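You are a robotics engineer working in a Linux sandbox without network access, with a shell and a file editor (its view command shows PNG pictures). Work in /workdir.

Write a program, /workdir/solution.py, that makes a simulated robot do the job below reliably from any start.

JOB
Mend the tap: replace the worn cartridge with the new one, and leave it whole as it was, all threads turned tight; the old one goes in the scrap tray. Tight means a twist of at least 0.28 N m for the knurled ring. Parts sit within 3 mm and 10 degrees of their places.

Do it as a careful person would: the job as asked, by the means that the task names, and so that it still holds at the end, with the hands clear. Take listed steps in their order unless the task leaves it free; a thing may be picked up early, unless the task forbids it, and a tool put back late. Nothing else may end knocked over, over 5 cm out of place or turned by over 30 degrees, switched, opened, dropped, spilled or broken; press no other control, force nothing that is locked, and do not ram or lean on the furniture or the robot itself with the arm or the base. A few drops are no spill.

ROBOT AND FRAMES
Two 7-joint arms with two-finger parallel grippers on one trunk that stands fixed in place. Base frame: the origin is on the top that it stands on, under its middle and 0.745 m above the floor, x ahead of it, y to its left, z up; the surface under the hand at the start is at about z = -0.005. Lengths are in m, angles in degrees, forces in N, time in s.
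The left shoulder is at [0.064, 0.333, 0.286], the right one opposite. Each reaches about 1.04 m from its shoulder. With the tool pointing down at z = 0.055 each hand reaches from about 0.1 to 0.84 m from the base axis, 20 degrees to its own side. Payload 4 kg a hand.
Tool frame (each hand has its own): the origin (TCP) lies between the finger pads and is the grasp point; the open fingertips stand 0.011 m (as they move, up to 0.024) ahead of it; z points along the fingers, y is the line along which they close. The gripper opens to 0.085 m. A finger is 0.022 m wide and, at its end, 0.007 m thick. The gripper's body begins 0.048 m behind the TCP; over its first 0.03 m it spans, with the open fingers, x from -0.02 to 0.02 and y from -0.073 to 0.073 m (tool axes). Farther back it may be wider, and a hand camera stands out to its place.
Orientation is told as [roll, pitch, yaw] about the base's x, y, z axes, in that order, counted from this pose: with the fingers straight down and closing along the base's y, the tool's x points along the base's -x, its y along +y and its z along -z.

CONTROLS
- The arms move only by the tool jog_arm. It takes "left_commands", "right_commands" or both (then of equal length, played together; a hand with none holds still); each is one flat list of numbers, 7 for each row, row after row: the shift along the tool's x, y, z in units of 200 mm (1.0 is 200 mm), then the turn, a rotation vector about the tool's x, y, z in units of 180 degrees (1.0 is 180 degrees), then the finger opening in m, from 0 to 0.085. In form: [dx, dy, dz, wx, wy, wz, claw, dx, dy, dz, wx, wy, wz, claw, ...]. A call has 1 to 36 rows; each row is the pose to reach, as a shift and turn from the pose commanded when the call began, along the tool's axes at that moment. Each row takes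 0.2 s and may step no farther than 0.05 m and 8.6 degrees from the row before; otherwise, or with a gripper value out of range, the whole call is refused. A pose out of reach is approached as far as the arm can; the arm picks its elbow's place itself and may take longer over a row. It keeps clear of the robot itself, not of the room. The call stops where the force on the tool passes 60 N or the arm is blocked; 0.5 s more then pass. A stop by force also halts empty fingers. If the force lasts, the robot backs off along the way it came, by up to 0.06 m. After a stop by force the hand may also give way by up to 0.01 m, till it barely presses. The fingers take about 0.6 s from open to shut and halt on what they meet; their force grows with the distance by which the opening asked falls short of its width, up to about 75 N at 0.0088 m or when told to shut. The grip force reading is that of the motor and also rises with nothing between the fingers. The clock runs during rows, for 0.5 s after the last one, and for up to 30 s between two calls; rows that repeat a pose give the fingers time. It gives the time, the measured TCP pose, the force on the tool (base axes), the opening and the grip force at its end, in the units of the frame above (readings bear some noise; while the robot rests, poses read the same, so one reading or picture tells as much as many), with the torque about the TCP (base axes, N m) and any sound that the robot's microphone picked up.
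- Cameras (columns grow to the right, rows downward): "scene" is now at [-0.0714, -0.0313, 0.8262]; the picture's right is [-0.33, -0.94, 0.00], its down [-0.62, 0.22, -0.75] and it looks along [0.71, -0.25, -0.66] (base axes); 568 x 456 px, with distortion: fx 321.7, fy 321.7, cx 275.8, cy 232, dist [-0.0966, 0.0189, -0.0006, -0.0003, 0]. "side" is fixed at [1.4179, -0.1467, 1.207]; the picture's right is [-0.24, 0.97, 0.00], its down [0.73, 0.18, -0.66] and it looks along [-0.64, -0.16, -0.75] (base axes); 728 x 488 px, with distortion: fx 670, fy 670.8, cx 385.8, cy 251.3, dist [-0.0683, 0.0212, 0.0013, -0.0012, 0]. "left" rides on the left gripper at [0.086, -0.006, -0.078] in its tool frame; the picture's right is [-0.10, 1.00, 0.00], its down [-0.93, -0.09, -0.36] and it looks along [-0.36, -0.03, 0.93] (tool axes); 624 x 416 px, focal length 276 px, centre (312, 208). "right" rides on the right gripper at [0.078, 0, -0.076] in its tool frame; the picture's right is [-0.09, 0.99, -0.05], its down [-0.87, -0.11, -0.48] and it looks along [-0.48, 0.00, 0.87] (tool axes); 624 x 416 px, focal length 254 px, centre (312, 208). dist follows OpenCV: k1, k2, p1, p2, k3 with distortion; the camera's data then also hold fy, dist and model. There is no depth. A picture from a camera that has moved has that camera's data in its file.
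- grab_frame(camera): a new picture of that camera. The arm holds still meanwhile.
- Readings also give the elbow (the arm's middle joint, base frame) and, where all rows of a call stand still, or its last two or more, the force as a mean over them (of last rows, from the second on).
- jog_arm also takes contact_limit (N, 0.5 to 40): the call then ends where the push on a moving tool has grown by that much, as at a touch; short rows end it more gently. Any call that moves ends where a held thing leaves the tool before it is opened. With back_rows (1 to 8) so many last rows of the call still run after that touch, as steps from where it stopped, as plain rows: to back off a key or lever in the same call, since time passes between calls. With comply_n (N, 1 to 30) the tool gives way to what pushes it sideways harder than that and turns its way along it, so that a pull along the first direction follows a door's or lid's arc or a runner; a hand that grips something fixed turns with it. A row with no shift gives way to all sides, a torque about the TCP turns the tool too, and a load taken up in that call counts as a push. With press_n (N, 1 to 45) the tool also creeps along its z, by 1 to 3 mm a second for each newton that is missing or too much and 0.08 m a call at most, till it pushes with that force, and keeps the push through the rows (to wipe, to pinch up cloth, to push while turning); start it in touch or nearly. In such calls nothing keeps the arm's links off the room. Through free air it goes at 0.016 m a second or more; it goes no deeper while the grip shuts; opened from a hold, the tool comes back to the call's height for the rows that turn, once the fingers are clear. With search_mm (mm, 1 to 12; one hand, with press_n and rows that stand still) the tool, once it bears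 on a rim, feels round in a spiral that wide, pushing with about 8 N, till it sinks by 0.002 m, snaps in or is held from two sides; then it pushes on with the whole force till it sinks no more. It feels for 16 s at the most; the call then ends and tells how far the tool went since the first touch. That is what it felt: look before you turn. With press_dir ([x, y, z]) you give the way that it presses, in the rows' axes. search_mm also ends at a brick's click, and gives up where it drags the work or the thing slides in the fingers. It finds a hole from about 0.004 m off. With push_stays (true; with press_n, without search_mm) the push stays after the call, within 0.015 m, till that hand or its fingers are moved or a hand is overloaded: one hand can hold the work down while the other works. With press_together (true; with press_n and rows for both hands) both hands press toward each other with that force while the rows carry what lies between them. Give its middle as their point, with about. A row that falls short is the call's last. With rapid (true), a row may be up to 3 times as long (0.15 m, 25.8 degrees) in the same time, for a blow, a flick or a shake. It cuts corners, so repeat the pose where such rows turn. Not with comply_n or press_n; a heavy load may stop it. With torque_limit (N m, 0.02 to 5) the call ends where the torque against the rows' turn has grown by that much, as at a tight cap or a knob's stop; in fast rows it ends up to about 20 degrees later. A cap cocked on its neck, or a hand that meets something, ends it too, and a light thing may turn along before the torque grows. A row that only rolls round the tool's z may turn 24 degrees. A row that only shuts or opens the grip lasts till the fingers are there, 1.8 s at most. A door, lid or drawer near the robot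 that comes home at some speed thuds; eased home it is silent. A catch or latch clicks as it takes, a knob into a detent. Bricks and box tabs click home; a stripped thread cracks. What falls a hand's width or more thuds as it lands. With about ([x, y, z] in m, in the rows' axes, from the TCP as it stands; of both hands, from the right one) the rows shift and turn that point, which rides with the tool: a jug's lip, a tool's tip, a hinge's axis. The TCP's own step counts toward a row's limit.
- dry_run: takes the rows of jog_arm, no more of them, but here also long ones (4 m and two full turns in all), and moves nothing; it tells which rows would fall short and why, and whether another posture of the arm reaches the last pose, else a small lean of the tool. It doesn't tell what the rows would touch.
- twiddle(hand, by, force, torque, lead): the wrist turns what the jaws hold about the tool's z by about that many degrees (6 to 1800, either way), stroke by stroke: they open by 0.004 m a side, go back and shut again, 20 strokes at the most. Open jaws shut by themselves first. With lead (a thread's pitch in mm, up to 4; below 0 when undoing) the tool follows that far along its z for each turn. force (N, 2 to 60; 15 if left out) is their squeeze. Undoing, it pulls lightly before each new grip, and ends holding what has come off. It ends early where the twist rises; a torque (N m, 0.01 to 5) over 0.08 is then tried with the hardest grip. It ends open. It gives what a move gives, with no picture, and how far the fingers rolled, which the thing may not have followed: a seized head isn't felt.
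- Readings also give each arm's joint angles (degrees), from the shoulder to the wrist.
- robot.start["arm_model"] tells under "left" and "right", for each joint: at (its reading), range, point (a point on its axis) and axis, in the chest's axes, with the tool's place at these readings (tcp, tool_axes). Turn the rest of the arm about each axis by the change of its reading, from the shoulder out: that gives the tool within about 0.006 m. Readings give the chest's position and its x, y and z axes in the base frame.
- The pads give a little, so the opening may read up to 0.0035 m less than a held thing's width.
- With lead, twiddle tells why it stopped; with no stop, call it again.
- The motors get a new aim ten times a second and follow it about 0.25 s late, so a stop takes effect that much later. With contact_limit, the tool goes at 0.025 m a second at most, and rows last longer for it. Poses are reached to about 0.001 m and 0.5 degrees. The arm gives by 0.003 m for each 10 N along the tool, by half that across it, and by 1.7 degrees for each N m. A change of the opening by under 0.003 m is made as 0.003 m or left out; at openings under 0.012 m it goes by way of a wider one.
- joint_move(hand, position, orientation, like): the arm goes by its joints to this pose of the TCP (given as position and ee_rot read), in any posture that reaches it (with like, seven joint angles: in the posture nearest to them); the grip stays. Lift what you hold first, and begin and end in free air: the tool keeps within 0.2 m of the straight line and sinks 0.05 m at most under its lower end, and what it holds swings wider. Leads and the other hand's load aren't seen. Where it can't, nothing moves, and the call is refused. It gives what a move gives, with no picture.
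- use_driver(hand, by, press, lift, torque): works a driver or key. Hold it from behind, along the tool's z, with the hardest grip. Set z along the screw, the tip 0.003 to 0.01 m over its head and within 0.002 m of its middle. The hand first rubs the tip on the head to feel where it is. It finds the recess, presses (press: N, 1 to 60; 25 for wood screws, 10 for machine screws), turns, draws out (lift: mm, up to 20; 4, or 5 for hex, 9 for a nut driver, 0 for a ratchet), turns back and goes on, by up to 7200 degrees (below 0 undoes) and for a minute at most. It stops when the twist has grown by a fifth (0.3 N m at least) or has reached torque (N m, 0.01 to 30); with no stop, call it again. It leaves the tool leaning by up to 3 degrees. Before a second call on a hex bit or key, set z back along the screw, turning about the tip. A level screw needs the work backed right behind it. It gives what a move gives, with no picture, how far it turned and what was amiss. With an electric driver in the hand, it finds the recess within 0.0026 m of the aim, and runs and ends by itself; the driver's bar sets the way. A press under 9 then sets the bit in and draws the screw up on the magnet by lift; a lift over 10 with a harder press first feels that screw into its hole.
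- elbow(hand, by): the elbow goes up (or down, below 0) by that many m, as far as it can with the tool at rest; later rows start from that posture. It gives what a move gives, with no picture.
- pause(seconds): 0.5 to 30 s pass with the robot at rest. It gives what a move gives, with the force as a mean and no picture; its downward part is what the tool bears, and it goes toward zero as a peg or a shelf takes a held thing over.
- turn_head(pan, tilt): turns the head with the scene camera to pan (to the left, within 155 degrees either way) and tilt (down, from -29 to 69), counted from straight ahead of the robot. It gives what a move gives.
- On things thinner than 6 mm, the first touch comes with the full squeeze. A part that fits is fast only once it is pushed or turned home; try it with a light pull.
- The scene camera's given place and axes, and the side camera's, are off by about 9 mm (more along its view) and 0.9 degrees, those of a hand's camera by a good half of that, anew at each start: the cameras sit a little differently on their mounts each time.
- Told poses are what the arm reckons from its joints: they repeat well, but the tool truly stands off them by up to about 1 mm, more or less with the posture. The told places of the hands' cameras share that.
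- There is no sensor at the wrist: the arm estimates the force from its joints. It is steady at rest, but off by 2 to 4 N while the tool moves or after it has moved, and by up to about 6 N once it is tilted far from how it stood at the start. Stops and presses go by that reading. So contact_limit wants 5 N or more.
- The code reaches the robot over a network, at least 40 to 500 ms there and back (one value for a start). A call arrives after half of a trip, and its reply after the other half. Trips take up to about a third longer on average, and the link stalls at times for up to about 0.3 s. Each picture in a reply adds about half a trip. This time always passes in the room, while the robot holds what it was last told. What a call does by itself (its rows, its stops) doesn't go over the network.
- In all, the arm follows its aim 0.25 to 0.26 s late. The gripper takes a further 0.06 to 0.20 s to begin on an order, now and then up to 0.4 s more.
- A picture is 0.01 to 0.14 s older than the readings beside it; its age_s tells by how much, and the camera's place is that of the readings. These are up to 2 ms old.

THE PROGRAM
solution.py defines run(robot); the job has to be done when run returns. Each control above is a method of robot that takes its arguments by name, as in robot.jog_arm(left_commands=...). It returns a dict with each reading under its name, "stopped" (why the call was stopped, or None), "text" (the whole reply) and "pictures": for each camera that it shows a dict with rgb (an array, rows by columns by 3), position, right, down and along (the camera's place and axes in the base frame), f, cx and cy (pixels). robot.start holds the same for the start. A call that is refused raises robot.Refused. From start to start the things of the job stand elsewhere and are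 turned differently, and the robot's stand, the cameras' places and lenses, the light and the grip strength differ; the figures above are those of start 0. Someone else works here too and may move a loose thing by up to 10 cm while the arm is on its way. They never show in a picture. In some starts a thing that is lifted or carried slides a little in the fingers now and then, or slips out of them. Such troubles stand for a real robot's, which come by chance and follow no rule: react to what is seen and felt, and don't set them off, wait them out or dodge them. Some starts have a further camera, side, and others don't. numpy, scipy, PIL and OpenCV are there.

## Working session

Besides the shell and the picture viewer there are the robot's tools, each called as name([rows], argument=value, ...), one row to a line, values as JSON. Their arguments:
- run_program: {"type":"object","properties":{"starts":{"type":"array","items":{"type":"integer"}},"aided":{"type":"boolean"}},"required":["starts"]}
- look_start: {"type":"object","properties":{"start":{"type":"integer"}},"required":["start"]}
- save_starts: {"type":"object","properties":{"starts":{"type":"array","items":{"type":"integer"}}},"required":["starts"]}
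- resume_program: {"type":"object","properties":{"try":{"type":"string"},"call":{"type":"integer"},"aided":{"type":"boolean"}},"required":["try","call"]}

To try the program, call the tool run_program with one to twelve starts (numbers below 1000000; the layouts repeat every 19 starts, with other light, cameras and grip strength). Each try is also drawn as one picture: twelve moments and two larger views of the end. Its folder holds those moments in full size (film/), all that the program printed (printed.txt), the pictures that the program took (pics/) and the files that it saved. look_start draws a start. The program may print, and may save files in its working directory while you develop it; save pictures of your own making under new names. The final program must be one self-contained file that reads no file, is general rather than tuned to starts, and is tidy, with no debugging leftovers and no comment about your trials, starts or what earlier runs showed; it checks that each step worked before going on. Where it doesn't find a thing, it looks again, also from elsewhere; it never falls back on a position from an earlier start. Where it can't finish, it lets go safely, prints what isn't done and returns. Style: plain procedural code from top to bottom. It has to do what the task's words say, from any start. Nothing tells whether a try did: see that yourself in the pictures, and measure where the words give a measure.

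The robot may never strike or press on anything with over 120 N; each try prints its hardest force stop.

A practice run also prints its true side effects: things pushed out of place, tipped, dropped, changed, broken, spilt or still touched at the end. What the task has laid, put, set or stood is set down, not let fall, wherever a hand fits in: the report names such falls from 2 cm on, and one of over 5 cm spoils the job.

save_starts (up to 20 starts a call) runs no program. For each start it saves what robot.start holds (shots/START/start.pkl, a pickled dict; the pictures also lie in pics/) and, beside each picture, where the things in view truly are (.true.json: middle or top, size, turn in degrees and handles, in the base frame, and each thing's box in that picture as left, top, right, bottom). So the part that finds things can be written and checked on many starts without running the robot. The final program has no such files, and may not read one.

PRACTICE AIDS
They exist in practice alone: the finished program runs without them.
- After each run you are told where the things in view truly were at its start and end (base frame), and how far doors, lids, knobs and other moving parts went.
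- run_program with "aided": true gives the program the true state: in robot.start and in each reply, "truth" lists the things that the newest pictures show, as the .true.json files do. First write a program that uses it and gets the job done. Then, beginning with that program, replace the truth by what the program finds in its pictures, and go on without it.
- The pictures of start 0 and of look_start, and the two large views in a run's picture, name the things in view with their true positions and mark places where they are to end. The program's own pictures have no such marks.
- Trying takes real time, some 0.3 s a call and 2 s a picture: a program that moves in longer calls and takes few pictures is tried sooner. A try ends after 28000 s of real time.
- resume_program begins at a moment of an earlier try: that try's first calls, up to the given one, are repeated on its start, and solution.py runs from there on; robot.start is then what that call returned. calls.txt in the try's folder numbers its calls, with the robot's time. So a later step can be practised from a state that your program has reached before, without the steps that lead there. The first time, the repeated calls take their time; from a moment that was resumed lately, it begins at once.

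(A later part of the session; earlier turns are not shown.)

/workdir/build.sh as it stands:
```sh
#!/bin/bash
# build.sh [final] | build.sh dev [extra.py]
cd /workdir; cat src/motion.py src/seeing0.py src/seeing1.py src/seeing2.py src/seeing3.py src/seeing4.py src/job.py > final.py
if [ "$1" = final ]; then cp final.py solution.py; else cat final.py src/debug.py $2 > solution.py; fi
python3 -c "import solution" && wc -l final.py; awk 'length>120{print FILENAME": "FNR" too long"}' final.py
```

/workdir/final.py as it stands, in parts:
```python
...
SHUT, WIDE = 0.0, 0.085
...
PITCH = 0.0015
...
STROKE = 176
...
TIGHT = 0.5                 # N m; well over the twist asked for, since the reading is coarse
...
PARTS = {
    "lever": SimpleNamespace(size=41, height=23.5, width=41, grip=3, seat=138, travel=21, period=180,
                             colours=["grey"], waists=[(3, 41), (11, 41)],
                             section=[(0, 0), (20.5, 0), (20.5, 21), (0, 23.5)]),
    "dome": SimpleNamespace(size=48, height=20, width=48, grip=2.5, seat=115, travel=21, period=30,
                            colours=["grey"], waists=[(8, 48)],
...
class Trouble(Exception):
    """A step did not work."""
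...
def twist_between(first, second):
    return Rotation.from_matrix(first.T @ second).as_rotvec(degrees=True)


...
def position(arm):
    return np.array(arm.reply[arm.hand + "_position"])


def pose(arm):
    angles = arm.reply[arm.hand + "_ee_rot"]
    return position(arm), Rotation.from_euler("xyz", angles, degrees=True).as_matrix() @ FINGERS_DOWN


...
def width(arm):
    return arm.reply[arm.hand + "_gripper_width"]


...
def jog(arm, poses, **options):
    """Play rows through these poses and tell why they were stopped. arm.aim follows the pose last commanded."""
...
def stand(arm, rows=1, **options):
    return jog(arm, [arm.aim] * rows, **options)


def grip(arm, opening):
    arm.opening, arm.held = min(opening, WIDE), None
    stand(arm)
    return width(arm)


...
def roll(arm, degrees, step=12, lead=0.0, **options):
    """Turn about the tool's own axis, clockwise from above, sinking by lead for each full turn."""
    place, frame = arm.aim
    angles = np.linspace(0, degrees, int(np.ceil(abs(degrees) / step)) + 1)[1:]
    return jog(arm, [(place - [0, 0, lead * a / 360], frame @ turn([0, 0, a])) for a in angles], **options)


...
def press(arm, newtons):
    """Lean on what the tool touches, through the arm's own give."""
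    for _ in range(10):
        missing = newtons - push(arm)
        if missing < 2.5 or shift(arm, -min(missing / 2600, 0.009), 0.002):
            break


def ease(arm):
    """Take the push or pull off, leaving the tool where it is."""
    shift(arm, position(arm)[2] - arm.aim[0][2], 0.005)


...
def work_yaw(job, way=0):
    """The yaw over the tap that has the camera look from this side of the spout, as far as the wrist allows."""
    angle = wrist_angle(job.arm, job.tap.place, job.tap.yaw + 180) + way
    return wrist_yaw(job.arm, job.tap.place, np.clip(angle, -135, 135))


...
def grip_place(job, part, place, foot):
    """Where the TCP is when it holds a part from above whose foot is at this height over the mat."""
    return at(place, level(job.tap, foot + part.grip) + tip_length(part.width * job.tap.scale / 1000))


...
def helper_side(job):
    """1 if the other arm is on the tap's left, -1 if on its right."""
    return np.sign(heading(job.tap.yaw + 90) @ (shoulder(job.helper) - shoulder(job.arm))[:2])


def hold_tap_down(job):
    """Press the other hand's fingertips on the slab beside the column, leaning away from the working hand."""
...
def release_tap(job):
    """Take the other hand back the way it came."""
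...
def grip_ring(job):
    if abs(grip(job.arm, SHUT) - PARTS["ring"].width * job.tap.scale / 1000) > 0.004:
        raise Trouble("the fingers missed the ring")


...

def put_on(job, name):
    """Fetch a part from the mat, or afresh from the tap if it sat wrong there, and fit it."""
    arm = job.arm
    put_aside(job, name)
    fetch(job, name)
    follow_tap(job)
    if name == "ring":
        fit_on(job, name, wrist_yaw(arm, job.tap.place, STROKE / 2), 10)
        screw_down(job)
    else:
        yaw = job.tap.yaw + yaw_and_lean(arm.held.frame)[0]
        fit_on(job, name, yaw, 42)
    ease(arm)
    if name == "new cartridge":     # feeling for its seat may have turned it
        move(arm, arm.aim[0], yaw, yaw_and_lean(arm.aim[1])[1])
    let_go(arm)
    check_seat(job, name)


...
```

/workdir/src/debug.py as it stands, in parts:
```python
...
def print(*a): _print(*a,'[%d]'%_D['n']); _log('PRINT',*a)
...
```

```bash
cd /workdir && cat > tmp/rel.py <<'E'
import glob,re,sys
w=lambda a:(a+180)%360-180
for f in sorted(glob.glob('runs/%s/log.txt'%sys.argv[1])):
    first=last=None; stops=[]; big=0; ends=[]
    for l in open(f):
        m=re.match(r'(\d+) (\S+) t \S+ \[(\S+) (\S+) (\S+)\] \[\S+ \S+ (\S+)\] F \[(\S+) (\S+) (\S+)\] T \[(\S+) (\S+) (\S+)\] w (\S+) (\S*)',l)
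        if not m: continue
        k=re.search(r'knur:\S*?,(\d+)/(\S+?)/',l); x=re.search(r'mixe\S*?/(\S+?)/',l)
        if not(k and x): continue
        rel=w(float(k[2])-float(x[1])+180)
        if first is None: first=rel; zf=k[1]
        if re.match(r'roll<(roll<)?screw_down',m[2]) and m[14].startswith('stopped'): stops.append('%.0f'%rel)
        if re.match(r'grip<(grip_ring<)?tighten',m[2]): big=(float(m[10])**2+float(m[11])**2)**.5; wd=m[13]
        if m[2].startswith('tighten'): last=rel; zl=k[1]
    if last is not None: print(f.split('/')[1].replace('_start',':'),'init %.0f z%s stops %s end %.0f z%s tiltT %.1f w %s'%(first,zf,','.join(stops),last,zl,big,wd))
E
python3 tmp/rel.py '0[4-7]*' | tail -62
```

```text
042:150 init -126 z120 stops -155,50,-42 end -50 z120 tiltT 0.4 w 40.0
042:151 init -180 z115 stops -104 end -106 z115 tiltT 0.6 w 38.9
042:152 init -26 z121 stops -48,-168,-65 end -64 z121 tiltT 0.3 w 41.2
042:153 init 1 z114 stops 53 end 4 z114 tiltT 0.3 w 40.3
042:154 init -65 z117 stops -43 end -66 z117 tiltT 0.3 w 39.1
042:155 init -180 z118 stops -64 end -72 z118 tiltT 0.6 w 39.6
042:156 init 84 z117 stops 80 end 79 z116 tiltT 0.9 w 38.7
043:157 init -180 z114 stops -51,-55 end -55 z114 tiltT 0.2 w 40.0
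043:158 init -61 z126 stops 9 end -4 z125 tiltT 1.3 w 41.3
043:159 init 92 z120 stops 121,-8,-81,-38 end -50 z119 tiltT 0.5 w 39.1
043:160 init -32 z124 stops -132 end -136 z123 tiltT 0.4 w 40.9
043:161 init -180 z117 stops -42 end -49 z117 tiltT 0.4 w 41.2
043:162 init -180 z115 stops -86 end -96 z115 tiltT 0.8 w 40.0
043:163 init 43 z124 stops -129,-59 end -72 z123 tiltT 0.2 w 42.2
043:164 init -70 z128 stops 125,-42 end -54 z128 tiltT 0.2 w 41.5
043:165 init -110 z116 stops 9 end 7 z116 tiltT 0.4 w 38.1
043:166 init -13 z113 stops -11 end -13 z112 tiltT 0.2 w 38.1
043:168 init -137 z123 stops 33,-28 end -29 z123 tiltT 0.7 w 42.3
044:147 init -13 z113 stops -138 end -139 z112 tiltT 0.7 w 37.9
044:149 init -137 z123 stops -156,-172 end -172 z123 tiltT 0.2 w 42.4
044:151 init -180 z115 stops 138,-99,-97 end -106 z115 tiltT 1.0 w 37.9
047:170 init -180 z115 stops -118 end -119 z115 tiltT 0.9 w 38.7
047:181 init -180 z115 stops -111 end -111 z115 tiltT 0.2 w 39.5
047:182 init 43 z124 stops -140,26,-60 end -68 z123 tiltT 0.5 w 42.2
047:183 init -70 z128 stops -39 end -44 z128 tiltT 0.2 w 41.2
047:184 init -110 z116 stops 23 end 10 z116 tiltT 0.8 w 38.3
047:185 init -13 z113 stops -59,99,32 end 0 z112 tiltT 0.3 w 38.7
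047:186 init -180 z115 stops -7 end -17 z115 tiltT 1.2 w 38.7
047:187 init -137 z123 stops -19 end -19 z123 tiltT 0.7 w 42.3
047:188 init -126 z120 stops -39 end -47 z120 tiltT 0.3 w 40.0
047:189 init -180 z115 stops 51,-22,-104,-104 end -105 z115 tiltT 0.9 w 38.7
047:190 init -26 z121 stops -153,-154,-155 end -156 z121 tiltT 0.1 w 41.3
047:191 init 1 z114 stops -4 end -13 z114 tiltT 0.6 w 40.4
049:174 init -180 z118 stops -65 end -73 z118 tiltT 0.8 w 39.2
049:193 init -180 z118 stops -76 end -76 z118 tiltT 0.7 w 40.0
059:233 init -148 z5 stops 8 end 5 z114 tiltT 0.3 w 40.1
064:265 init -180 z115 stops -99 end -106 z115 tiltT 0.1 w 37.7
064:272 init -61 z126 stops -2 end -11 z125 tiltT 1.8 w 42.4
067:265 init -180 z115 stops -100 end -113 z115 tiltT 0.1 w 38.7
067:266 init -26 z121 stops -77 end -88 z121 tiltT 0.4 w 41.2
067:268 init -65 z117 stops -82 end -103 z117 tiltT 0.7 w 38.1
067:272 init -61 z126 stops 73,48,0,-44,-96,-147,160,113,62,13,-24 end -26 z125 tiltT 0.8 w 42.4
067:273 init 92 z120 stops -61 end -69 z119 tiltT 0.6 w 39.3
067:275 init -180 z117 stops -5 end -8 z117 tiltT 0.1 w 41.1
069:267 init 1 z114 stops -141 end -141 z114 tiltT 0.3 w 40.3
069:269 init -180 z118 stops 58,-70 end -69 z118 tiltT 0.1 w 40.0
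069:270 init 84 z117 stops -101 end -98 z116 tiltT 0.3 w 39.1
069:272 init -61 z126 stops 6 end -4 z125 tiltT 1.5 w 42.9
069:274 init -32 z124 stops -119 end -130 z123 tiltT 0.4 w 40.7
069:277 init 43 z124 stops -80 end -83 z123 tiltT 1.0 w 42.8
069:278 init -70 z128 stops 50,-44 end -53 z128 tiltT 0.1 w 41.5
069:279 init -110 z116 stops 13 end 8 z116 tiltT 0.1 w 38.0
069:280 init -13 z113 stops 6 end 0 z112 tiltT 0.4 w 38.8
069:281 init -180 z115 stops 19,-14 end -19 z115 tiltT 0.6 w 37.9
069:282 init -137 z123 stops 169,-29 end -43 z123 tiltT 0.2 w 42.3
069:283 init -126 z120 stops 121,-49 end -50 z120 tiltT 0.5 w 40.8
076:272 init -61 z126 stops 2 end -11 z125 tiltT 1.8 w 42.9
076:286 init 1 z114 stops 11,14,6 end 8 z114 tiltT 0.4 w 40.0
076:291 init -61 z126 stops -88,-1 end -16 z125 tiltT 1.4 w 42.3
076:297 init -70 z128 stops -67 end -70 z128 tiltT 0.7 w 41.1
076:304 init -26 z121 stops -114,-60 end -68 z121 tiltT 0.8 w 41.2
076:305 init 1 z114 stops 5 end 3 z114 tiltT 0.2 w 40.4
```

```bash
cd /workdir && sed -n 405p runs/076_start286/calls.txt; head -c 500 tmp/slide.py; cat > tmp/probe0.py <<'E'

def _mk(robot,hand):
    arm=SimpleNamespace(robot=robot,hand=hand,reply=robot.start,side=1 if hand=='left' else -1,opening=SHUT,held=None); arm.aim=pose(arm); return arm
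_f=open('probe.txt','w')
def _show(tag,arm,pic=False):
    r=dict(arm.reply); h=arm.hand
    s=tag+' %s y%.1f lag%.1f F%s T%s w%.1f g%.0f '%(' '.join('%.1f'%(1000*x) for x in r[h+'_position']),r[h+'_ee_rot'][2],twist_between(pose(arm)[1],arm.aim[1])[2],' '.join('%.0f'%x for x in r[h+'_contact_force']),r[h+'_torque'],1000*width(arm),r[h+'_finger_force'])
    s+=' '.join('%s:%s/%.1f'%(t['name'][:1],','.join('%.0f'%(1000*x) for x in t['centre'][:2]),t['yaw']) for t in r.get('truth') or [] if t['name'][:4] in('knur','mixe') and 'centre' in t)
    print(s,(r.get('stopped') or '')[30:70],r.get('heard') or '',file=_f,flush=True)
E
cat > tmp/probe1.py <<'E'
def run(robot):
    arm=_mk(robot,'right'); arm.opening=0.054; home=arm.aim
    _show('start',arm)
    for o in (0.038,0.036,0.034,0):
        grip(arm,o); _show('grip %.0f'%(1000*o),arm)
        stand(arm); _show('  st',arm)
        press(arm,20); _show('  pr',arm)
        for _ in range(2): stand(arm,3); _show('  st',arm)
        ease(arm); grip(arm,0.054); jog(arm,[home]*2)
E
cat final.py tmp/probe0.py tmp/probe1.py > solution.py
```

```text
405 816.9 s jog_arm

def run(robot):
    hand=min(('left','right'),key=lambda h:robot.start[h+'_position'][2])
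    pl,fr=pose(SimpleNamespace(hand=hand,reply=robot.start))
    arm=SimpleNamespace(robot=robot,hand=hand,reply=robot.start,aim=(pl,fr),opening=0.055,held=None,side=1 if hand=='left' else -1)
    tr=lambda:{t['name'][:5]:t['yaw'] for t in arm.reply.get('truth',[]) if t['name'][:4] in('knur','mixe')}
    fs=[]
    for _ in range(4): stand(arm); fs.append(arm.reply[hand+'_torque'][2])
    free=np.mean(fs); 
```

resume_program(try="076_start286", call=405, aided=true)

```text
start 286: the program ran to its end; ended at 867 s after 40 calls; force stops 0; side effects: the hand isn't clear of mixer nut; picture: runs/077_start286/film.png
truly, at the start (base frame, m): new cartridge middle [0.773, -0.265, 0.033], turned -171.0 degrees; chrome dome middle [0.601, -0.33, 0.12], turned 44.0 degrees; tap lever middle [0.623, -0.353, 0.146], turned 44.0 degrees; scrap tray top [0.715, -0.166, 0.002], turned -43.0 degrees; tap leaflet middle [0.366, -0.099, 0.13], turned 39.0 degrees; mixer tap middle [0.625, -0.354, 0.054], turned 44.0 degrees
truly, at the end (base frame, m): new cartridge middle [0.605, -0.336, 0.11], turned 37.0 degrees; knurled ring middle [0.604, -0.335, 0.114], turned -130.0 degrees; chrome dome middle [0.608, -0.552, 0.008], turned 159.0 degrees; tap lever middle [0.503, -0.478, 0.012], turned 44.0 degrees; worn cartridge middle [0.716, -0.166, 0.037], turned -166.0 degrees; scrap tray top [0.716, -0.167, 0.002], turned -43.0 degrees; mixer tap middle [0.625, -0.362, 0.054], turned 37.0 degrees; tap repair board middle [0.621, -0.37, -0.005], turned 56.0 degrees; scrap tray middle [0.716, -0.167, 0.009], turned -43.0 degrees; tap leaflet middle [0.366, -0.099, 0.13], turned 39.0 degrees
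```

```bash
cd /workdir && cat $(ls -d runs/* | tail -1)/probe.txt
```

```text
start 603.1 -335.0 137.0 y65.2 lag0.0 F0 0 -1 T[0.03, 0.04, -0.02] w53.6 g0 m:625,-361/39.0  
grip 38 603.3 -334.8 137.1 y65.2 lag0.0 F1 1 -1 T[-0.06, -0.13, 0.04] w40.5 g13 m:625,-361/39.0  
  st 603.3 -334.8 137.0 y65.2 lag0.0 F2 -0 -1 T[0.06, 0.04, 0.03] w40.5 g12 m:625,-361/39.0  
  pr 603.4 -334.6 134.1 y65.2 lag0.0 F-5 1 18 T[0.17, 0.43, -0.01] w40.5 g15 m:625,-361/39.0  
  st 603.4 -334.4 133.2 y65.2 lag0.0 F-5 1 17 T[0.19, 0.44, -0.02] w40.5 g13 m:625,-361/39.0  
  st 603.4 -334.4 133.2 y65.2 lag0.0 F-4 1 18 T[0.29, 0.7, 0.0] w40.5 g13 m:625,-361/39.0  
grip 36 603.1 -334.8 137.1 y65.2 lag0.0 F-1 -0 0 T[-0.43, -0.81, -0.16] w40.5 g34 m:625,-361/39.0  
  st 603.0 -334.7 136.9 y65.2 lag0.0 F-2 1 2 T[-0.21, -0.14, -0.02] w40.5 g34 m:625,-361/39.0  
  pr 603.0 -334.8 136.5 y65.2 lag0.0 F-7 2 19 T[-0.11, 0.19, -0.06] w40.5 g34 m:625,-361/39.0  
  st 603.2 -334.6 136.3 y65.2 lag-0.0 F-6 2 19 T[0.16, 0.67, 0.06] w40.5 g34 m:625,-361/39.0  
  st 603.2 -334.6 136.1 y65.2 lag0.0 F-7 1 14 T[-0.12, -0.37, -0.03] w40.5 g34 m:625,-361/39.0  
grip 34 602.6 -334.4 137.1 y65.2 lag0.0 F-4 1 0 T[-0.48, -1.04, -0.24] w40.5 g50 m:624,-360/39.0  
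  st 602.9 -334.6 136.9 y65.3 lag0.1 F-5 2 0 T[-0.36, -1.19, -0.13] w40.5 g50 m:624,-361/39.0  
  pr 603.4 -334.8 136.0 y65.2 lag-0.0 F-4 -0 18 T[0.44, 1.04, 0.08] w40.5 g51 m:625,-361/39.0  
  st 604.0 -334.7 135.7 y65.2 lag-0.0 F-2 0 17 T[0.4, 1.2, 0.06] w40.5 g50 m:625,-361/39.0  
  st 604.1 -334.8 135.4 y65.2 lag-0.0 F-4 2 19 T[0.14, 1.01, 0.04] w40.5 g51 m:626,-361/39.0  
grip 0 603.0 -334.1 137.4 y65.1 lag-0.1 F1 -1 5 T[0.85, 1.74, 0.04] w40.5 g84 m:624,-360/38.0  
  st 602.9 -334.0 137.2 y65.1 lag-0.1 F-6 1 3 T[-0.52, -1.58, -0.15] w40.5 g85 m:624,-360/38.0  
  pr 605.3 -335.1 136.1 y65.3 lag0.1 F-0 1 22 T[0.64, 1.82, 0.12] w40.5 g85 m:627,-361/38.0  
  st 605.7 -334.9 135.4 y65.2 lag-0.0 F-8 1 21 T[-0.33, -1.38, -0.08] w40.5 g85 m:627,-361/38.0  
  st 605.8 -334.9 135.1 y65.2 lag-0.0 F-5 -0 16 T[-0.3, -1.46, -0.08] w40.5 g85 m:627,-361/38.0  
```

```bash
cd /workdir && cat > tmp/probe1.py <<'E'
def run(robot):
    arm=_mk(robot,'right'); arm.opening=0.054; home=arm.aim
    robot.grab_frame(camera='right')
    for o,n in ((0.036,4),(0.037,3),(0.035,3)):
        grip(arm,o); _show('grip %.0f'%(1000*o),arm)
        press(arm,20); _show('  pr',arm)
        for _ in range(n):
            roll(arm,5,2.5,PITCH); _show('  ro',arm)
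            for _ in range(2): stand(arm); _show('  st',arm)
        ease(arm); grip(arm,0.054); roll(arm,-5*n); jog(arm,[home]*2)
E
cat final.py tmp/probe0.py tmp/probe1.py > solution.py
```

```text
(no output)
```

resume_program(try="076_start286", call=405, aided=true)

```text
start 286: the program ran to its end; ended at 877 s after 54 calls; force stops 0; side effects: the hand isn't clear of mixer nut; picture: runs/078_start286/film.png
truly, at the start (base frame, m): new cartridge middle [0.773, -0.265, 0.033], turned -171.0 degrees; chrome dome middle [0.601, -0.33, 0.12], turned 44.0 degrees; tap lever middle [0.623, -0.353, 0.146], turned 44.0 degrees; scrap tray top [0.715, -0.166, 0.002], turned -43.0 degrees; tap leaflet middle [0.366, -0.099, 0.13], turned 39.0 degrees; mixer tap middle [0.625, -0.354, 0.054], turned 44.0 degrees
truly, at the end (base frame, m): new cartridge middle [0.606, -0.334, 0.11], turned 26.0 degrees; knurled ring middle [0.605, -0.333, 0.114], turned -147.0 degrees; chrome dome middle [0.608, -0.552, 0.008], turned 159.0 degrees; tap lever middle [0.503, -0.478, 0.012], turned 44.0 degrees; worn cartridge middle [0.716, -0.166, 0.037], turned -166.0 degrees; scrap tray top [0.716, -0.167, 0.002], turned -43.0 degrees; mixer tap middle [0.62, -0.363, 0.054], turned 26.0 degrees; tap repair board middle [0.621, -0.37, -0.005], turned 56.0 degrees; scrap tray middle [0.716, -0.167, 0.009], turned -43.0 degrees; tap leaflet middle [0.366, -0.099, 0.13], turned 39.0 degrees
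```

```bash
cd /workdir && cat $(ls -d runs/* | tail -1)/probe.txt
```

```text
grip 36 603.3 -334.8 137.0 y65.2 lag0.0 F0 1 2 T[0.2, 0.62, 0.0] w40.5 g33 k:604,-334/-130.0 m:625,-361/39.0  
  pr 603.1 -334.9 136.4 y65.2 lag0.0 F-8 1 21 T[0.0, -0.06, -0.15] w40.5 g34 k:604,-334/-130.0 m:625,-361/39.0  
  ro 604.8 -334.6 136.1 y61.7 lag1.5 F-4 1 17 T[0.04, 0.18, 0.83] w40.5 g34 k:605,-334/-132.0 m:626,-361/37.0  
  st 604.8 -334.6 136.1 y61.4 lag1.2 F-4 1 16 T[-0.09, -0.18, 0.59] w40.5 g33 k:605,-334/-132.0 m:626,-361/37.0  
  st 604.8 -334.6 136.0 y61.1 lag0.9 F-4 1 16 T[-0.12, -0.28, 0.41] w40.5 g34 k:605,-334/-132.0 m:626,-361/37.0  
  ro 605.4 -334.8 135.2 y56.5 lag1.3 F-3 0 16 T[0.05, 0.18, 0.71] w40.5 g33 k:606,-334/-133.0 m:626,-362/36.0  
  st 605.3 -334.8 135.2 y56.2 lag1.0 F-2 0 16 T[0.1, 0.3, 0.61] w40.5 g32 k:606,-334/-133.0 m:626,-362/36.0  
  st 605.3 -334.8 135.2 y55.9 lag0.7 F-2 0 16 T[0.16, 0.48, 0.41] w40.5 g32 k:606,-334/-134.0 m:626,-362/36.0  
  ro 605.1 -334.9 134.6 y51.1 lag0.9 F-1 0 16 T[0.12, 0.12, 0.54] w39.6 g30 k:606,-334/-134.0 m:626,-362/36.0  
  st 605.0 -334.9 134.6 y50.9 lag0.7 F-2 1 16 T[0.16, 0.17, 0.51] w39.6 g29 k:606,-334/-134.0 m:626,-362/36.0  
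  st 605.0 -334.9 134.5 y50.7 lag0.5 F-1 1 17 T[0.25, 0.39, 0.34] w39.6 g29 k:606,-334/-134.0 m:626,-362/36.0  
  ro 604.8 -335.1 134.1 y46.2 lag1.0 F-1 0 15 T[0.31, 0.42, 0.84] w39.2 g26 k:606,-334/-134.0 m:626,-362/36.0  
  st 604.8 -335.1 134.1 y46.0 lag0.8 F-2 1 14 T[-0.15, -0.04, 0.5] w39.2 g25 k:606,-334/-134.0 m:626,-362/36.0  
  st 604.8 -335.1 134.1 y45.9 lag0.7 F-2 1 16 T[-0.1, 0.21, 0.52] w39.2 g25 k:606,-334/-134.0 m:626,-362/36.0  
grip 37 604.5 -335.6 136.7 y64.9 lag-0.3 F4 -2 -1 T[0.23, 0.18, 0.03] w40.5 g25 k:606,-334/-134.0 m:626,-361/36.0  
  pr 604.6 -335.7 136.6 y64.9 lag-0.3 F-4 -1 18 T[0.02, 0.03, 0.1] w40.5 g24 k:606,-334/-134.0 m:626,-361/36.0  
  ro 604.5 -335.5 135.9 y61.4 lag1.2 F-4 -2 19 T[0.11, 0.22, 0.63] w40.5 g26 k:606,-334/-135.0 m:626,-361/36.0  
  st 604.5 -335.5 135.9 y61.2 lag1.0 F-4 -2 20 T[0.13, 0.19, 0.53] w40.5 g26 k:606,-334/-135.0 m:626,-361/36.0  
  st 604.5 -335.5 135.9 y61.1 lag0.9 F-3 -2 20 T[0.16, 0.28, 0.5] w40.5 g26 k:606,-334/-135.0 m:626,-361/36.0  
  ro 604.0 -335.1 134.8 y56.0 lag0.8 F-2 -1 18 T[0.19, 0.21, 0.54] w40.5 g25 k:606,-334/-135.0 m:626,-361/36.0  
  st 604.0 -335.0 134.8 y55.9 lag0.7 F-2 -1 18 T[0.18, 0.2, 0.48] w40.5 g25 k:606,-334/-135.0 m:626,-361/36.0  
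  st 604.0 -335.0 134.8 y55.8 lag0.6 F-3 -1 18 T[0.14, 0.14, 0.43] w40.5 g25 k:606,-334/-135.0 m:626,-361/36.0  
  ro 604.0 -334.9 134.3 y50.7 lag0.5 F-2 -0 16 T[0.04, -0.02, 0.39] w40.0 g22 k:606,-334/-135.0 m:626,-361/36.0  
  st 604.0 -334.9 134.3 y50.6 lag0.4 F-2 -0 16 T[0.03, -0.03, 0.35] w40.0 g22 k:606,-334/-135.0 m:626,-361/36.0  
  st 604.0 -334.9 134.3 y50.5 lag0.3 F-2 -0 16 T[0.03, -0.01, 0.31] w40.0 g22 k:606,-334/-135.0 m:626,-361/36.0  
grip 35 604.0 -335.4 137.3 y64.9 lag-0.3 F-0 -0 0 T[-0.39, -0.91, -0.12] w40.5 g42 k:605,-334/-135.0 m:625,-361/36.0  
  pr 603.5 -335.3 136.9 y65.0 lag-0.2 F-4 -1 19 T[0.52, 1.05, 0.24] w40.5 g42 k:604,-333/-135.0 m:625,-361/36.0  
  ro 604.9 -334.6 136.5 y61.5 lag1.3 F-1 -1 14 T[0.61, 0.66, 0.71] w40.5 g43 k:606,-333/-138.0 m:625,-361/34.0  
  st 605.0 -334.5 136.4 y61.2 lag1.0 F-3 0 11 T[-0.19, -0.63, 0.3] w40.5 g42 k:606,-333/-138.0 m:625,-361/34.0  
  st 605.0 -334.5 136.2 y61.0 lag0.8 F-2 1 11 T[-0.17, -0.67, 0.13] w40.5 g42 k:606,-333/-138.0 m:625,-361/34.0  
  ro 605.3 -334.6 136.0 y56.3 lag1.1 F-2 1 14 T[-0.23, -0.37, 0.61] w40.5 g42 k:607,-333/-142.0 m:624,-363/30.0  
  st 605.4 -334.5 135.8 y55.9 lag0.7 F-0 0 12 T[-0.32, -0.62, 0.18] w40.5 g43 k:607,-333/-143.0 m:624,-363/30.0  
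  st 605.4 -334.5 135.6 y55.7 lag0.5 F1 1 15 T[0.44, 0.72, 0.39] w40.5 g43 k:607,-333/-143.0 m:624,-363/30.0  
  ro 605.3 -334.2 135.4 y51.6 lag1.4 F1 -2 11 T[0.45, 0.03, 0.59] w40.5 g42 k:607,-333/-146.0 m:622,-363/27.0  
  st 605.2 -334.0 135.3 y51.0 lag0.8 F0 -1 13 T[0.68, 0.56, 0.62] w40.5 g44 k:607,-333/-146.0 m:622,-363/27.0  
  st 605.2 -334.0 134.9 y50.8 lag0.6 F0 -1 13 T[0.68, 0.56, 0.51] w40.5 g44 k:607,-333/-147.0 m:622,-363/27.0  
```

```bash
cd /workdir && python3 - <<'E'
import glob,re,numpy as np
R=re.compile(r'(\d+) (\S+) t \S+ \[(\S+) (\S+) (\S+)\] \[\S+ \S+ (\S+)\] F \[(\S+) (\S+) (\S+)\] T \[(\S+) (\S+) (\S+)\] w (\S+) (\S*)')
for f in sorted(glob.glob('runs/069*/log.txt')):
    rows=[];n=0;prev=None
    for l in open(f):
        m=R.match(l)
        if not m: continue
        if re.match(r'grip<(grip_ring<)?tighten',m[2]):
            n+=1
            if n==1: free=float(prev[12]); z0=float(m[5])
        if n==1 and re.match(r'roll<roll<tighten|tighten',m[2]): rows.append([float(m[12])-free,float(m[6]),np.hypot(float(m[10]),float(m[11])),z0-float(m[5])])
        prev=m
    a=np.array(rows).reshape(-1,3,4)
    print(f[14:17],len(a),'T mean',a[:,:,0].mean(0).round(2),'max pair',a[:,:2,0].mean(1).max().round(2),'extra lag',(a[:,0,1]-a[:,2,1]).mean().round(2),'shake',a[:,:,2].mean().round(1),'sunk',a[[0,-1],2,3].round(1))
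for l in open('runs/076_start305/log.txt'):
    m=R.match(l)
    if m and re.match(r'grip<grip_ring<tighten|slide<press<tighten|roll<tighten|tighten',m[2]) : print(m[1],m[2][:10],m[5],m[6],'F',m[9],'T',m[10],m[11],m[12],m[13],end=' ; ')
E
grep -n "grip_ring\|tighten" src/job.py
```

```text
267 1 T mean [0.64 0.63 0.59] max pair 0.64 extra lag 0.0 shake 0.2 sunk [2.8 2.8]
269 10 T mean [0.04 0.03 0.03] max pair 0.14 extra lag 0.01 shake 0.2 sunk [0.9 1.8]
270 10 T mean [0.08 0.08 0.07] max pair 0.16 extra lag 0.02 shake 0.3 sunk [0.  0.4]
272 10 T mean [-0.11 -0.11 -0.11] max pair 0.04 extra lag 0.02 shake 0.2 sunk [0.1 0.5]
274 10 T mean [0.02 0.02 0.01] max pair 0.11 extra lag 0.01 shake 0.2 sunk [0.4 0.9]
277 10 T mean [0.05 0.04 0.04] max pair 0.16 extra lag 0.06 shake 0.4 sunk [0.  0.2]
278 10 T mean [-0.2  -0.21 -0.22] max pair 0.0 extra lag 0.03 shake 0.5 sunk [0.1 0.2]
279 10 T mean [ 0.01 -0.02  0.02] max pair 0.16 extra lag 0.01 shake 0.3 sunk [0.1 0.3]
280 10 T mean [0.08 0.06 0.06] max pair 0.15 extra lag 0.07 shake 0.3 sunk [0.  0.6]
281 10 T mean [0.1  0.1  0.09] max pair 0.24 extra lag 0.03 shake 0.4 sunk [0.1 0.6]
282 10 T mean [0.12 0.11 0.11] max pair 0.3 extra lag 0.0 shake 0.5 sunk [0.1 0.4]
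283 10 T mean [0.15 0.18 0.18] max pair 0.28 extra lag 0.1 shake 0.3 sunk [3.5 3.4]
392 grip<grip_ 135.9 64.5 F 0.4 T -0.14 -0.11 -0.01 40.4 ; 393 slide<pres 135.8 64.5 F 14.5 T 0.04 0.46 0.03 40.4 ; 394 slide<pres 135.8 64.5 F 19.7 T 0.03 0.41 0.0 40.4 ; 396 roll<tight 133.6 59.9 F 16.2 T -0.04 0.5 0.02 40.4 ; 397 tighten<sc 133.6 59.8 F 17.3 T -0.08 0.55 0.06 40.4 ; 398 tighten<sc 133.6 59.7 F 16.9 T -0.13 0.46 0.05 40.4 ; 400 roll<tight 132.4 54.9 F 13.1 T 0.01 0.39 0.18 40.0 ; 401 tighten<sc 132.4 54.9 F 13.0 T 0.02 0.37 0.2 40.0 ; 402 tighten<sc 132.4 54.8 F 13.4 T 0.08 0.49 0.12 40.0 ; 404 roll<tight 132.1 50.2 F 13.4 T 0.37 0.99 0.39 39.3 ; 405 tighten<sc 132.1 49.8 F 15.6 T -0.59 -0.24 0.01 39.3 ; 406 tighten<sc 132.1 49.6 F 15.2 T 0.37 0.93 0.08 39.3 ; 408 roll<tight 132.1 46.1 F 16.7 T -0.18 0.34 0.79 39.6 ; 409 tighten<sc 132.1 45.5 F 14.2 T 0.34 0.79 0.29 39.6 ; 410 tighten<sc 132.1 45.3 F 13.8 T -0.64 -0.06 0.16 39.6 ; 412 roll<tight 132.0 40.9 F 14.3 T -0.2 0.42 0.62 40.0 ; 413 tighten<sc 132.0 40.6 F 16.2 T 0.24 0.84 0.58 40.0 ; 414 tighten<sc 132.0 40.4 F 13.4 T 0.21 0.44 0.32 40.0 ; 416 roll<tight 132.0 35.8 F 14.2 T -0.32 0.29 0.5 40.4 ; 417 tighten<sc 132.0 35.2 F 15.0 T 0.45 0.88 0.47 40.4 ; 418 tighten<sc 132.0 34.9 F 13.0 T -0.23 0.41 -0.06 40.4 ; 420 roll<tight 132.0 30.5 F 12.8 T -0.37 0.48 0.37 40.4 ; 421 tighten<sc 132.0 30.2 F 13.9 T 0.04 0.79 0.43 40.4 ; 422 tighten<sc 132.0 30.0 F 14.4 T 0.04 0.77 0.37 40.4 ; 424 roll<tight 132.0 25.3 F 15.0 T -0.12 0.46 0.26 40.0 ; 425 tighten<sc 132.1 25.0 F 15.2 T 0.43 0.84 0.24 40.0 ; 426 tighten<sc 132.1 24.8 F 13.1 T 0.05 0.43 -0.16 40.0 ; 428 roll<tight 132.1 19.9 F 15.2 T 0.12 0.52 0.24 39.6 ; 429 tighten<sc 132.1 19.5 F 12.5 T -0.17 0.12 -0.57 39.3 ; 430 tighten<sc 132.1 19.4 F 12.6 T -0.13 0.21 -0.62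 39.3 ; 432 roll<tight 132.1 15.9 F 15.0 T 0.37 0.71 0.71 39.3 ; 433 tighten<sc 132.1 15.8 F 15.1 T 0.45 0.72 0.7 39.3 ; 434 tighten<sc 132.1 15.7 F 14.8 T 0.21 0.75 0.46 39.3 ; 696:def grip_ring(job):
727:            grip_ring(job)
873:def tighten(job):
877:    grip_ring(job)
903:            tight = tighten(job)
909:        grip_ring(job)
```

```bash
cd /workdir && python3 - <<'E'
p='src/job.py'; s=open(p).read()
s=s.replace('''def grip_ring(job):
    if abs(grip(job.arm, SHUT) -''','''def grip_ring(job, opening=SHUT):
    if abs(grip(job.arm, opening) -''')
old=s[s.index('def tighten(job):'):s.index('def put_on(job, name):')]
new='''def twist_felt(arm):
    """The twist on the tool by the arm's reading, and by how far it gives."""
    return np.array([arm.reply[arm.hand + "_torque"][2], twist_between(pose(arm)[1], arm.aim[1])[2] / 1.7])


def comes_tight(job, opening, newtons, lowest):
    """Grip the ring, lean on it and turn it in small steps, till it holds against a firm twist or the fingers sink."""
    arm = job.arm
    free = twist_felt(arm)
    grip_ring(job, opening)
    press(arm, newtons)
    for _ in range(10):
        if not job.way_back and turns_along(job):
            ease(arm)       # a push does not outlast a swing of the other arm
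            hold_tap_down(job)
            press(arm, newtons)
        roll(arm, 5, 2.5, PITCH)
        at_first = twist_felt(arm)
        stand(arm)
        if position(arm)[2] < lowest:
            break
        if min((at_first + twist_felt(arm)) / 2 - free) > TIGHT:
            return True
    return False


def tighten(job, tcp):
    """Try to tighten the ring between the fingers, and tell whether it came tight or still runs.

    A hard grip makes the readings shake, so the fingers squeeze harder and lean less only once they have slid.
    """
    arm = job.arm
    roomy = wrist_angle(arm, tcp, work_yaw(job, -90 * helper_side(job)))        # leaves room for the other hand
    lowest = tcp[2] - 0.0025        # any lower, the fingertips would rub on the column
    slid = False
    for opening, newtons in ((width(arm) - 0.0035, 18), (width(arm) - 0.0055, 10), (SHUT, 0)):
        turn_back(job, tcp, roomy + 20)
        tight = comes_tight(job, opening, newtons, lowest)
        slid = slid or position(arm)[2] < lowest
        ease(arm)
        release_tap(job)
        if tight or not slid:
            break
    return tight


def screw_down(job):
    """Screw the ring, which lies on its thread between the fingers, down till it is tight."""
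    arm, part = job.arm, PARTS["ring"]
    tcp = grip_place(job, part, position(arm), part.seat)
    for _ in range(16):
        if roll(arm, STROKE, lead=PITCH, torque_limit=0.3) and tighten(job, tcp):
            return
        turn_back(job, tcp, STROKE / 2)
        grip_ring(job)
        press(arm, 10)
    raise Trouble("the ring does not come tight")


'''
s=s.replace(old,new); open(p,'w').write(s)
E
./build.sh dev
cat > tmp/probe1.py <<'E'
_jog=jog
def jog(arm,*a,**k):
    r=_jog(arm,*a,**k); _show(sys._getframe(1).f_code.co_name[:3],arm); return r
import sys
def run(robot):
    global turn_back,turns_along,wrist_angle,work_yaw,helper_side
    arm=_mk(robot,'right'); arm.opening=0.054; home=arm.aim
    robot.grab_frame(camera='right')
    def turn_back(job,tcp,a):
        ease(arm); grip(arm,0.054); b=twist_between(arm.aim[1],home[1])[2]
        if abs(b)>1: roll(arm,b)
        jog(arm,[home]*2)
    turns_along=lambda j:False
    wrist_angle=work_yaw=helper_side=lambda *a:0
    job=SimpleNamespace(arm=arm,helper=None,way_back=[],tap=SimpleNamespace(scale=1.0))
    arm.reply=dict(arm.reply,right_gripper_width=0.0396)
    print(tighten(job,home[0]))
E
cat final.py tmp/probe0.py tmp/probe1.py > solution.py; sed -n 391,392p runs/076_start305/calls.txt; grep -E "^39[12] " runs/076_start305/log.txt | cut -c1-60
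```

```text
2035 final.py
391 707.8 s jog_arm
392 708.9 s jog_arm
391 move<turn_back<screw_down t 707.8 [603.3 -331.9 135.9] [
392 grip<grip_ring<tighten t 708.9 [603.3 -331.9 135.9] [-0.
```

resume_program(try="076_start286", call=405, aided=true)

```text
start 286: the program ran to its end; ended at 827 s after 10 calls; force stops 0; side effects: mixer nut is still touched; picture: runs/079_start286/film.png
truly, at the start (base frame, m): new cartridge middle [0.773, -0.265, 0.033], turned -171.0 degrees; chrome dome middle [0.601, -0.33, 0.12], turned 44.0 degrees; tap lever middle [0.623, -0.353, 0.146], turned 44.0 degrees; scrap tray top [0.715, -0.166, 0.002], turned -43.0 degrees; tap leaflet middle [0.366, -0.099, 0.13], turned 39.0 degrees; mixer tap middle [0.625, -0.354, 0.054], turned 44.0 degrees
truly, at the end (base frame, m): new cartridge middle [0.606, -0.335, 0.11], turned 36.0 degrees; knurled ring middle [0.605, -0.334, 0.114], turned -133.0 degrees; chrome dome middle [0.608, -0.552, 0.008], turned 159.0 degrees; tap lever middle [0.503, -0.478, 0.012], turned 44.0 degrees; worn cartridge middle [0.716, -0.166, 0.037], turned -166.0 degrees; scrap tray top [0.716, -0.167, 0.002], turned -43.0 degrees; mixer tap middle [0.625, -0.361, 0.054], turned 37.0 degrees; tap repair board middle [0.621, -0.37, -0.005], turned 56.0 degrees; scrap tray middle [0.716, -0.167, 0.009], turned -43.0 degrees; tap leaflet middle [0.366, -0.099, 0.13], turned 39.0 degrees
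True
```

resume_program(try="076_start305", call=391, aided=true)

```text
start 305: the program ran to its end; ended at 753 s after 51 calls; force stops 0; side effects: mixer nut is still touched; picture: runs/080_start305/film.png
truly, at the start (base frame, m): new cartridge middle [0.773, -0.265, 0.033], turned -171.0 degrees; chrome dome middle [0.601, -0.33, 0.12], turned 44.0 degrees; tap lever middle [0.623, -0.353, 0.146], turned 44.0 degrees; scrap tray top [0.715, -0.166, 0.002], turned -43.0 degrees; tap leaflet middle [0.366, -0.099, 0.13], turned 39.0 degrees
truly, at the end (base frame, m): new cartridge middle [0.604, -0.333, 0.11], turned 44.0 degrees; knurled ring middle [0.603, -0.332, 0.114], turned -132.0 degrees; chrome dome middle [0.61, -0.56, 0.008], turned 158.0 degrees; tap lever middle [0.507, -0.481, 0.012], turned 44.0 degrees; worn cartridge middle [0.712, -0.166, 0.037], turned -167.0 degrees; scrap tray top [0.718, -0.167, 0.002], turned -44.0 degrees; mixer tap middle [0.627, -0.357, 0.054], turned 44.0 degrees; tap repair board middle [0.621, -0.37, -0.005], turned 56.0 degrees; scrap tray middle [0.718, -0.167, 0.009], turned -44.0 degrees; tap leaflet middle [0.366, -0.099, 0.13], turned 39.0 degrees
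True
```

```bash
cd /workdir && for d in $(ls -d runs/* | tail -2); do echo $d; cat $d/probe.txt; done
```

```text
runs/079_start286
sli 603.1 -335.0 136.8 y65.2 lag0.0 F0 0 -1 T[0.02, 0.05, -0.02] w53.6 g0 k:604,-334/-130.0 m:625,-361/39.0  
sta 603.1 -335.0 136.9 y65.2 lag0.0 F0 0 -1 T[0.02, 0.04, -0.02] w53.6 g0 k:604,-334/-130.0 m:625,-361/39.0  
tur 603.1 -335.0 136.8 y65.2 lag0.0 F0 0 -1 T[0.01, 0.06, -0.02] w53.6 g0 k:604,-334/-130.0 m:625,-361/39.0  
sta 603.3 -334.8 137.1 y65.2 lag0.0 F0 1 2 T[0.33, 0.62, -0.01] w40.5 g33 k:604,-334/-130.0 m:625,-361/39.0  
sli 603.2 -334.8 136.8 y65.2 lag0.0 F-2 -0 10 T[0.33, 0.21, 0.0] w40.5 g34 k:604,-334/-130.0 m:625,-361/39.0  
sli 603.2 -334.8 136.7 y65.2 lag0.0 F-6 2 17 T[0.06, 0.26, -0.07] w40.5 g33 k:604,-334/-130.0 m:625,-361/39.0  
rol 604.8 -334.5 136.4 y61.9 lag1.7 F-3 0 14 T[0.21, 0.03, 0.7] w40.5 g34 k:605,-334/-132.0 m:626,-361/37.0  
sta 604.7 -334.6 136.3 y61.5 lag1.3 F-5 1 15 T[0.16, 0.07, 0.66] w40.5 g33 k:605,-334/-132.0 m:626,-361/37.0  
sli 604.5 -334.6 136.2 y60.9 lag0.7 F0 1 -0 T[-0.17, -0.84, 0.24] w40.5 g32 k:605,-334/-133.0 m:625,-361/37.0  
runs/080_start305
sli 603.1 -331.9 135.4 y64.5 lag0.0 F2 -0 0 T[0.03, 0.25, -0.01] w53.6 g0 k:603,-332/-131.0 m:627,-357/44.0  
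sta 603.1 -331.9 135.5 y64.5 lag0.0 F2 -0 0 T[0.05, 0.24, 0.0] w53.6 g0 k:603,-332/-131.0 m:627,-357/44.0  
tur 603.1 -331.9 135.5 y64.5 lag0.0 F2 -0 0 T[0.03, 0.25, 0.0] w53.6 g0 k:603,-332/-131.0 m:627,-357/44.0  
sta 603.2 -332.0 135.5 y64.5 lag0.0 F2 -0 0 T[-0.06, 0.05, -0.01] w40.4 g18 k:603,-332/-131.0 m:627,-357/44.0  
sli 603.2 -332.0 135.2 y64.5 lag-0.0 F-2 -0 11 T[0.05, 0.33, 0.02] w40.4 g18 k:603,-332/-131.0 m:627,-357/44.0  
sli 603.2 -331.8 132.5 y64.6 lag0.1 F-1 1 12 T[0.21, 0.41, -0.03] w40.4 g19 k:603,-332/-131.0 m:627,-357/44.0  
sli 603.2 -331.7 132.0 y64.6 lag0.1 F-1 0 14 T[0.28, 0.53, -0.04] w40.4 g19 k:603,-332/-131.0 m:627,-357/44.0  
sli 603.3 -331.8 132.0 y64.6 lag0.1 F-2 1 17 T[0.25, 0.6, -0.08] w40.4 g18 k:603,-332/-131.0 m:627,-357/44.0  
rol 603.1 -332.6 131.8 y60.1 lag0.6 F-1 -1 16 T[0.15, 0.84, 0.21] w40.4 g19 k:603,-332/-131.0 m:627,-357/44.0  
sta 603.0 -332.6 131.8 y60.0 lag0.5 F-1 -1 15 T[0.03, 0.45, 0.16] w40.4 g18 k:603,-332/-131.0 m:627,-357/44.0  
sli 603.0 -332.6 131.8 y59.9 lag0.4 F2 0 2 T[0.06, 0.51, 0.1] w40.4 g17 k:603,-332/-131.0 m:627,-357/44.0  
sli 603.0 -332.6 131.8 y59.8 lag0.3 F3 0 1 T[0.02, 0.39, 0.09] w40.4 g18 k:603,-332/-131.0 m:627,-357/44.0  
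sta 603.0 -332.6 131.7 y59.3 lag-0.2 F2 0 1 T[0.01, 0.36, 0.04] w54.3 g0 k:603,-332/-131.0 m:627,-357/44.0  
rol 603.0 -332.5 132.3 y64.6 lag0.1 F1 0 2 T[-0.03, 0.21, 0.0] w54.3 g0 k:603,-332/-131.0 m:627,-357/44.0  
tur 602.5 -332.1 135.3 y64.5 lag-0.0 F1 -0 2 T[0.21, 0.0, 0.06] w54.3 g0 k:603,-332/-131.0 m:627,-357/44.0  
sta 603.0 -332.2 135.5 y64.5 lag-0.0 F1 -1 2 T[0.27, 0.19, -0.04] w40.4 g22 k:603,-332/-131.0 m:627,-357/44.0  
sli 603.0 -332.2 135.4 y64.5 lag-0.0 F-1 -0 8 T[0.25, 0.16, 0.01] w40.4 g22 k:603,-332/-131.0 m:627,-357/44.0  
rol 603.0 -332.2 134.9 y60.1 lag0.6 F0 1 6 T[-0.07, 0.11, 0.14] w40.4 g22 k:603,-332/-131.0 m:627,-357/44.0  
sta 603.0 -332.2 134.9 y60.1 lag0.6 F0 1 6 T[-0.09, 0.07, 0.11] w40.4 g22 k:603,-332/-131.0 m:627,-357/44.0  
rol 603.0 -332.4 134.5 y54.7 lag0.2 F2 0 6 T[0.08, 0.45, 0.11] w40.0 g21 k:603,-332/-131.0 m:627,-357/44.0  
sta 603.0 -332.4 134.5 y54.6 lag0.1 F2 0 6 T[0.05, 0.42, 0.11] w40.0 g21 k:603,-332/-131.0 m:627,-357/44.0  
rol 603.0 -332.3 134.2 y49.7 lag0.2 F2 1 5 T[-0.11, 0.37, 0.15] w39.3 g18 k:603,-332/-131.0 m:627,-357/44.0  
sta 603.0 -332.4 134.2 y49.6 lag0.1 F2 1 4 T[-0.07, 0.31, 0.09] w39.3 g18 k:603,-332/-131.0 m:627,-357/44.0  
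rol 603.1 -332.3 134.0 y45.2 lag0.7 F2 -0 4 T[0.03, 0.49, 0.43] w39.6 g20 k:603,-332/-131.0 m:627,-357/44.0  
sta 603.1 -332.3 134.0 y45.1 lag0.6 F3 -0 3 T[-0.04, 0.48, 0.33] w39.6 g19 k:603,-332/-131.0 m:627,-357/44.0  
rol 603.0 -332.5 133.8 y40.1 lag0.6 F1 0 4 T[0.0, 0.36, 0.28] w40.0 g21 k:603,-332/-131.0 m:627,-357/44.0  
sta 603.0 -332.5 133.8 y40.0 lag0.5 F1 0 4 T[0.1, 0.38, 0.24] w40.0 g21 k:603,-332/-131.0 m:627,-357/44.0  
rol 603.0 -332.5 133.4 y35.1 lag0.6 F1 0 5 T[-0.03, 0.22, 0.19] w40.4 g22 k:603,-332/-132.0 m:627,-357/44.0  
sta 603.0 -332.5 133.4 y35.1 lag0.6 F1 1 4 T[-0.15, 0.16, 0.1] w40.4 g22 k:603,-332/-132.0 m:627,-357/44.0  
rol 602.7 -332.7 133.3 y29.9 lag0.4 F1 -0 2 T[0.03, 0.21, 0.14] w40.4 g22 k:603,-332/-132.0 m:627,-357/44.0  
sta 602.8 -332.7 133.3 y29.8 lag0.3 F0 0 1 T[-0.04, 0.19, 0.09] w40.4 g22 k:603,-332/-132.0 m:627,-357/44.0  
rol 603.1 -332.5 133.3 y24.8 lag0.3 F2 -0 1 T[0.06, 0.32, 0.1] w40.0 g21 k:603,-332/-132.0 m:627,-357/44.0  
sta 603.1 -332.5 133.3 y24.7 lag0.2 F2 0 2 T[0.03, 0.29, 0.07] w40.0 g20 k:603,-332/-132.0 m:627,-357/44.0  
rol 602.5 -332.7 133.1 y19.7 lag0.2 F3 -1 2 T[0.38, 0.3, 0.12] w39.3 g19 k:603,-332/-132.0 m:627,-357/44.0  
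sta 602.5 -332.7 133.0 y19.6 lag0.1 F2 0 1 T[0.09, 0.1, 0.14] w39.3 g19 k:603,-332/-132.0 m:627,-357/44.0  
sli 602.5 -332.7 133.0 y19.5 lag-0.0 F4 -1 1 T[0.46, 0.35, -0.16] w39.3 g18 k:603,-332/-132.0 m:627,-357/44.0  
sli 602.5 -332.7 133.0 y19.5 lag-0.0 F3 0 2 T[0.43, 0.33, 0.07] w39.3 g18 k:603,-332/-132.0 m:627,-357/44.0  
sta 602.5 -332.7 132.9 y19.5 lag-0.0 F3 -0 1 T[0.22, 0.2, 0.0] w54.3 g0 k:603,-332/-132.0 m:627,-357/44.0  
rol 602.8 -332.7 133.1 y64.6 lag0.1 F2 0 1 T[0.03, 0.15, -0.13] w54.3 g0 k:603,-332/-132.0 m:627,-357/44.0  
tur 602.6 -332.4 136.4 y64.4 lag-0.1 F2 0 1 T[0.07, 0.22, -0.15] w54.3 g0 k:603,-332/-132.0 m:627,-357/44.0  
sta 603.0 -332.7 136.4 y64.4 lag-0.1 F2 -0 1 T[0.07, 0.17, -0.18] w40.4 g38 k:603,-332/-132.0 m:627,-357/44.0  
rol 603.0 -332.3 136.3 y60.1 lag0.6 F3 -0 1 T[0.03, 0.29, 0.33] w40.4 g38 k:603,-332/-132.0 m:627,-357/44.0  
sta 603.0 -332.3 136.3 y59.9 lag0.4 F3 -0 1 T[-0.03, 0.09, 0.13] w40.4 g38 k:603,-332/-132.0 m:627,-357/44.0  
rol 603.1 -332.3 136.3 y54.9 lag0.4 F2 -1 1 T[0.16, 0.29, 0.03] w40.0 g38 k:603,-332/-132.0 m:627,-357/44.0  
sta 603.0 -332.3 136.3 y54.7 lag0.2 F2 -0 0 T[0.0, -0.09, -0.17] w40.0 g38 k:603,-332/-132.0 m:627,-357/44.0  
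rol 603.1 -332.2 136.4 y50.0 lag0.5 F2 -1 1 T[0.07, 0.06, 0.18] w39.3 g38 k:603,-332/-132.0 m:627,-357/44.0  
sta 603.1 -332.3 136.3 y49.8 lag0.3 F3 -1 1 T[0.35, 0.5, 0.08] w39.3 g38 k:603,-332/-132.0 m:627,-357/44.0  
rol 603.2 -332.1 136.4 y45.7 lag1.2 F4 -2 2 T[0.31, 0.29, 0.76] w39.6 g38 k:603,-332/-132.0 m:627,-357/44.0  
sta 603.2 -332.1 136.4 y45.4 lag0.9 F6 -2 2 T[0.55, 0.42, 0.6] w39.6 g37 k:603,-332/-132.0 m:627,-357/44.0  
sli 603.2 -332.1 136.3 y45.2 lag0.7 F5 -2 2 T[-0.05, -0.02, 0.55] w39.6 g38 k:603,-332/-132.0 m:627,-357/44.0  
```

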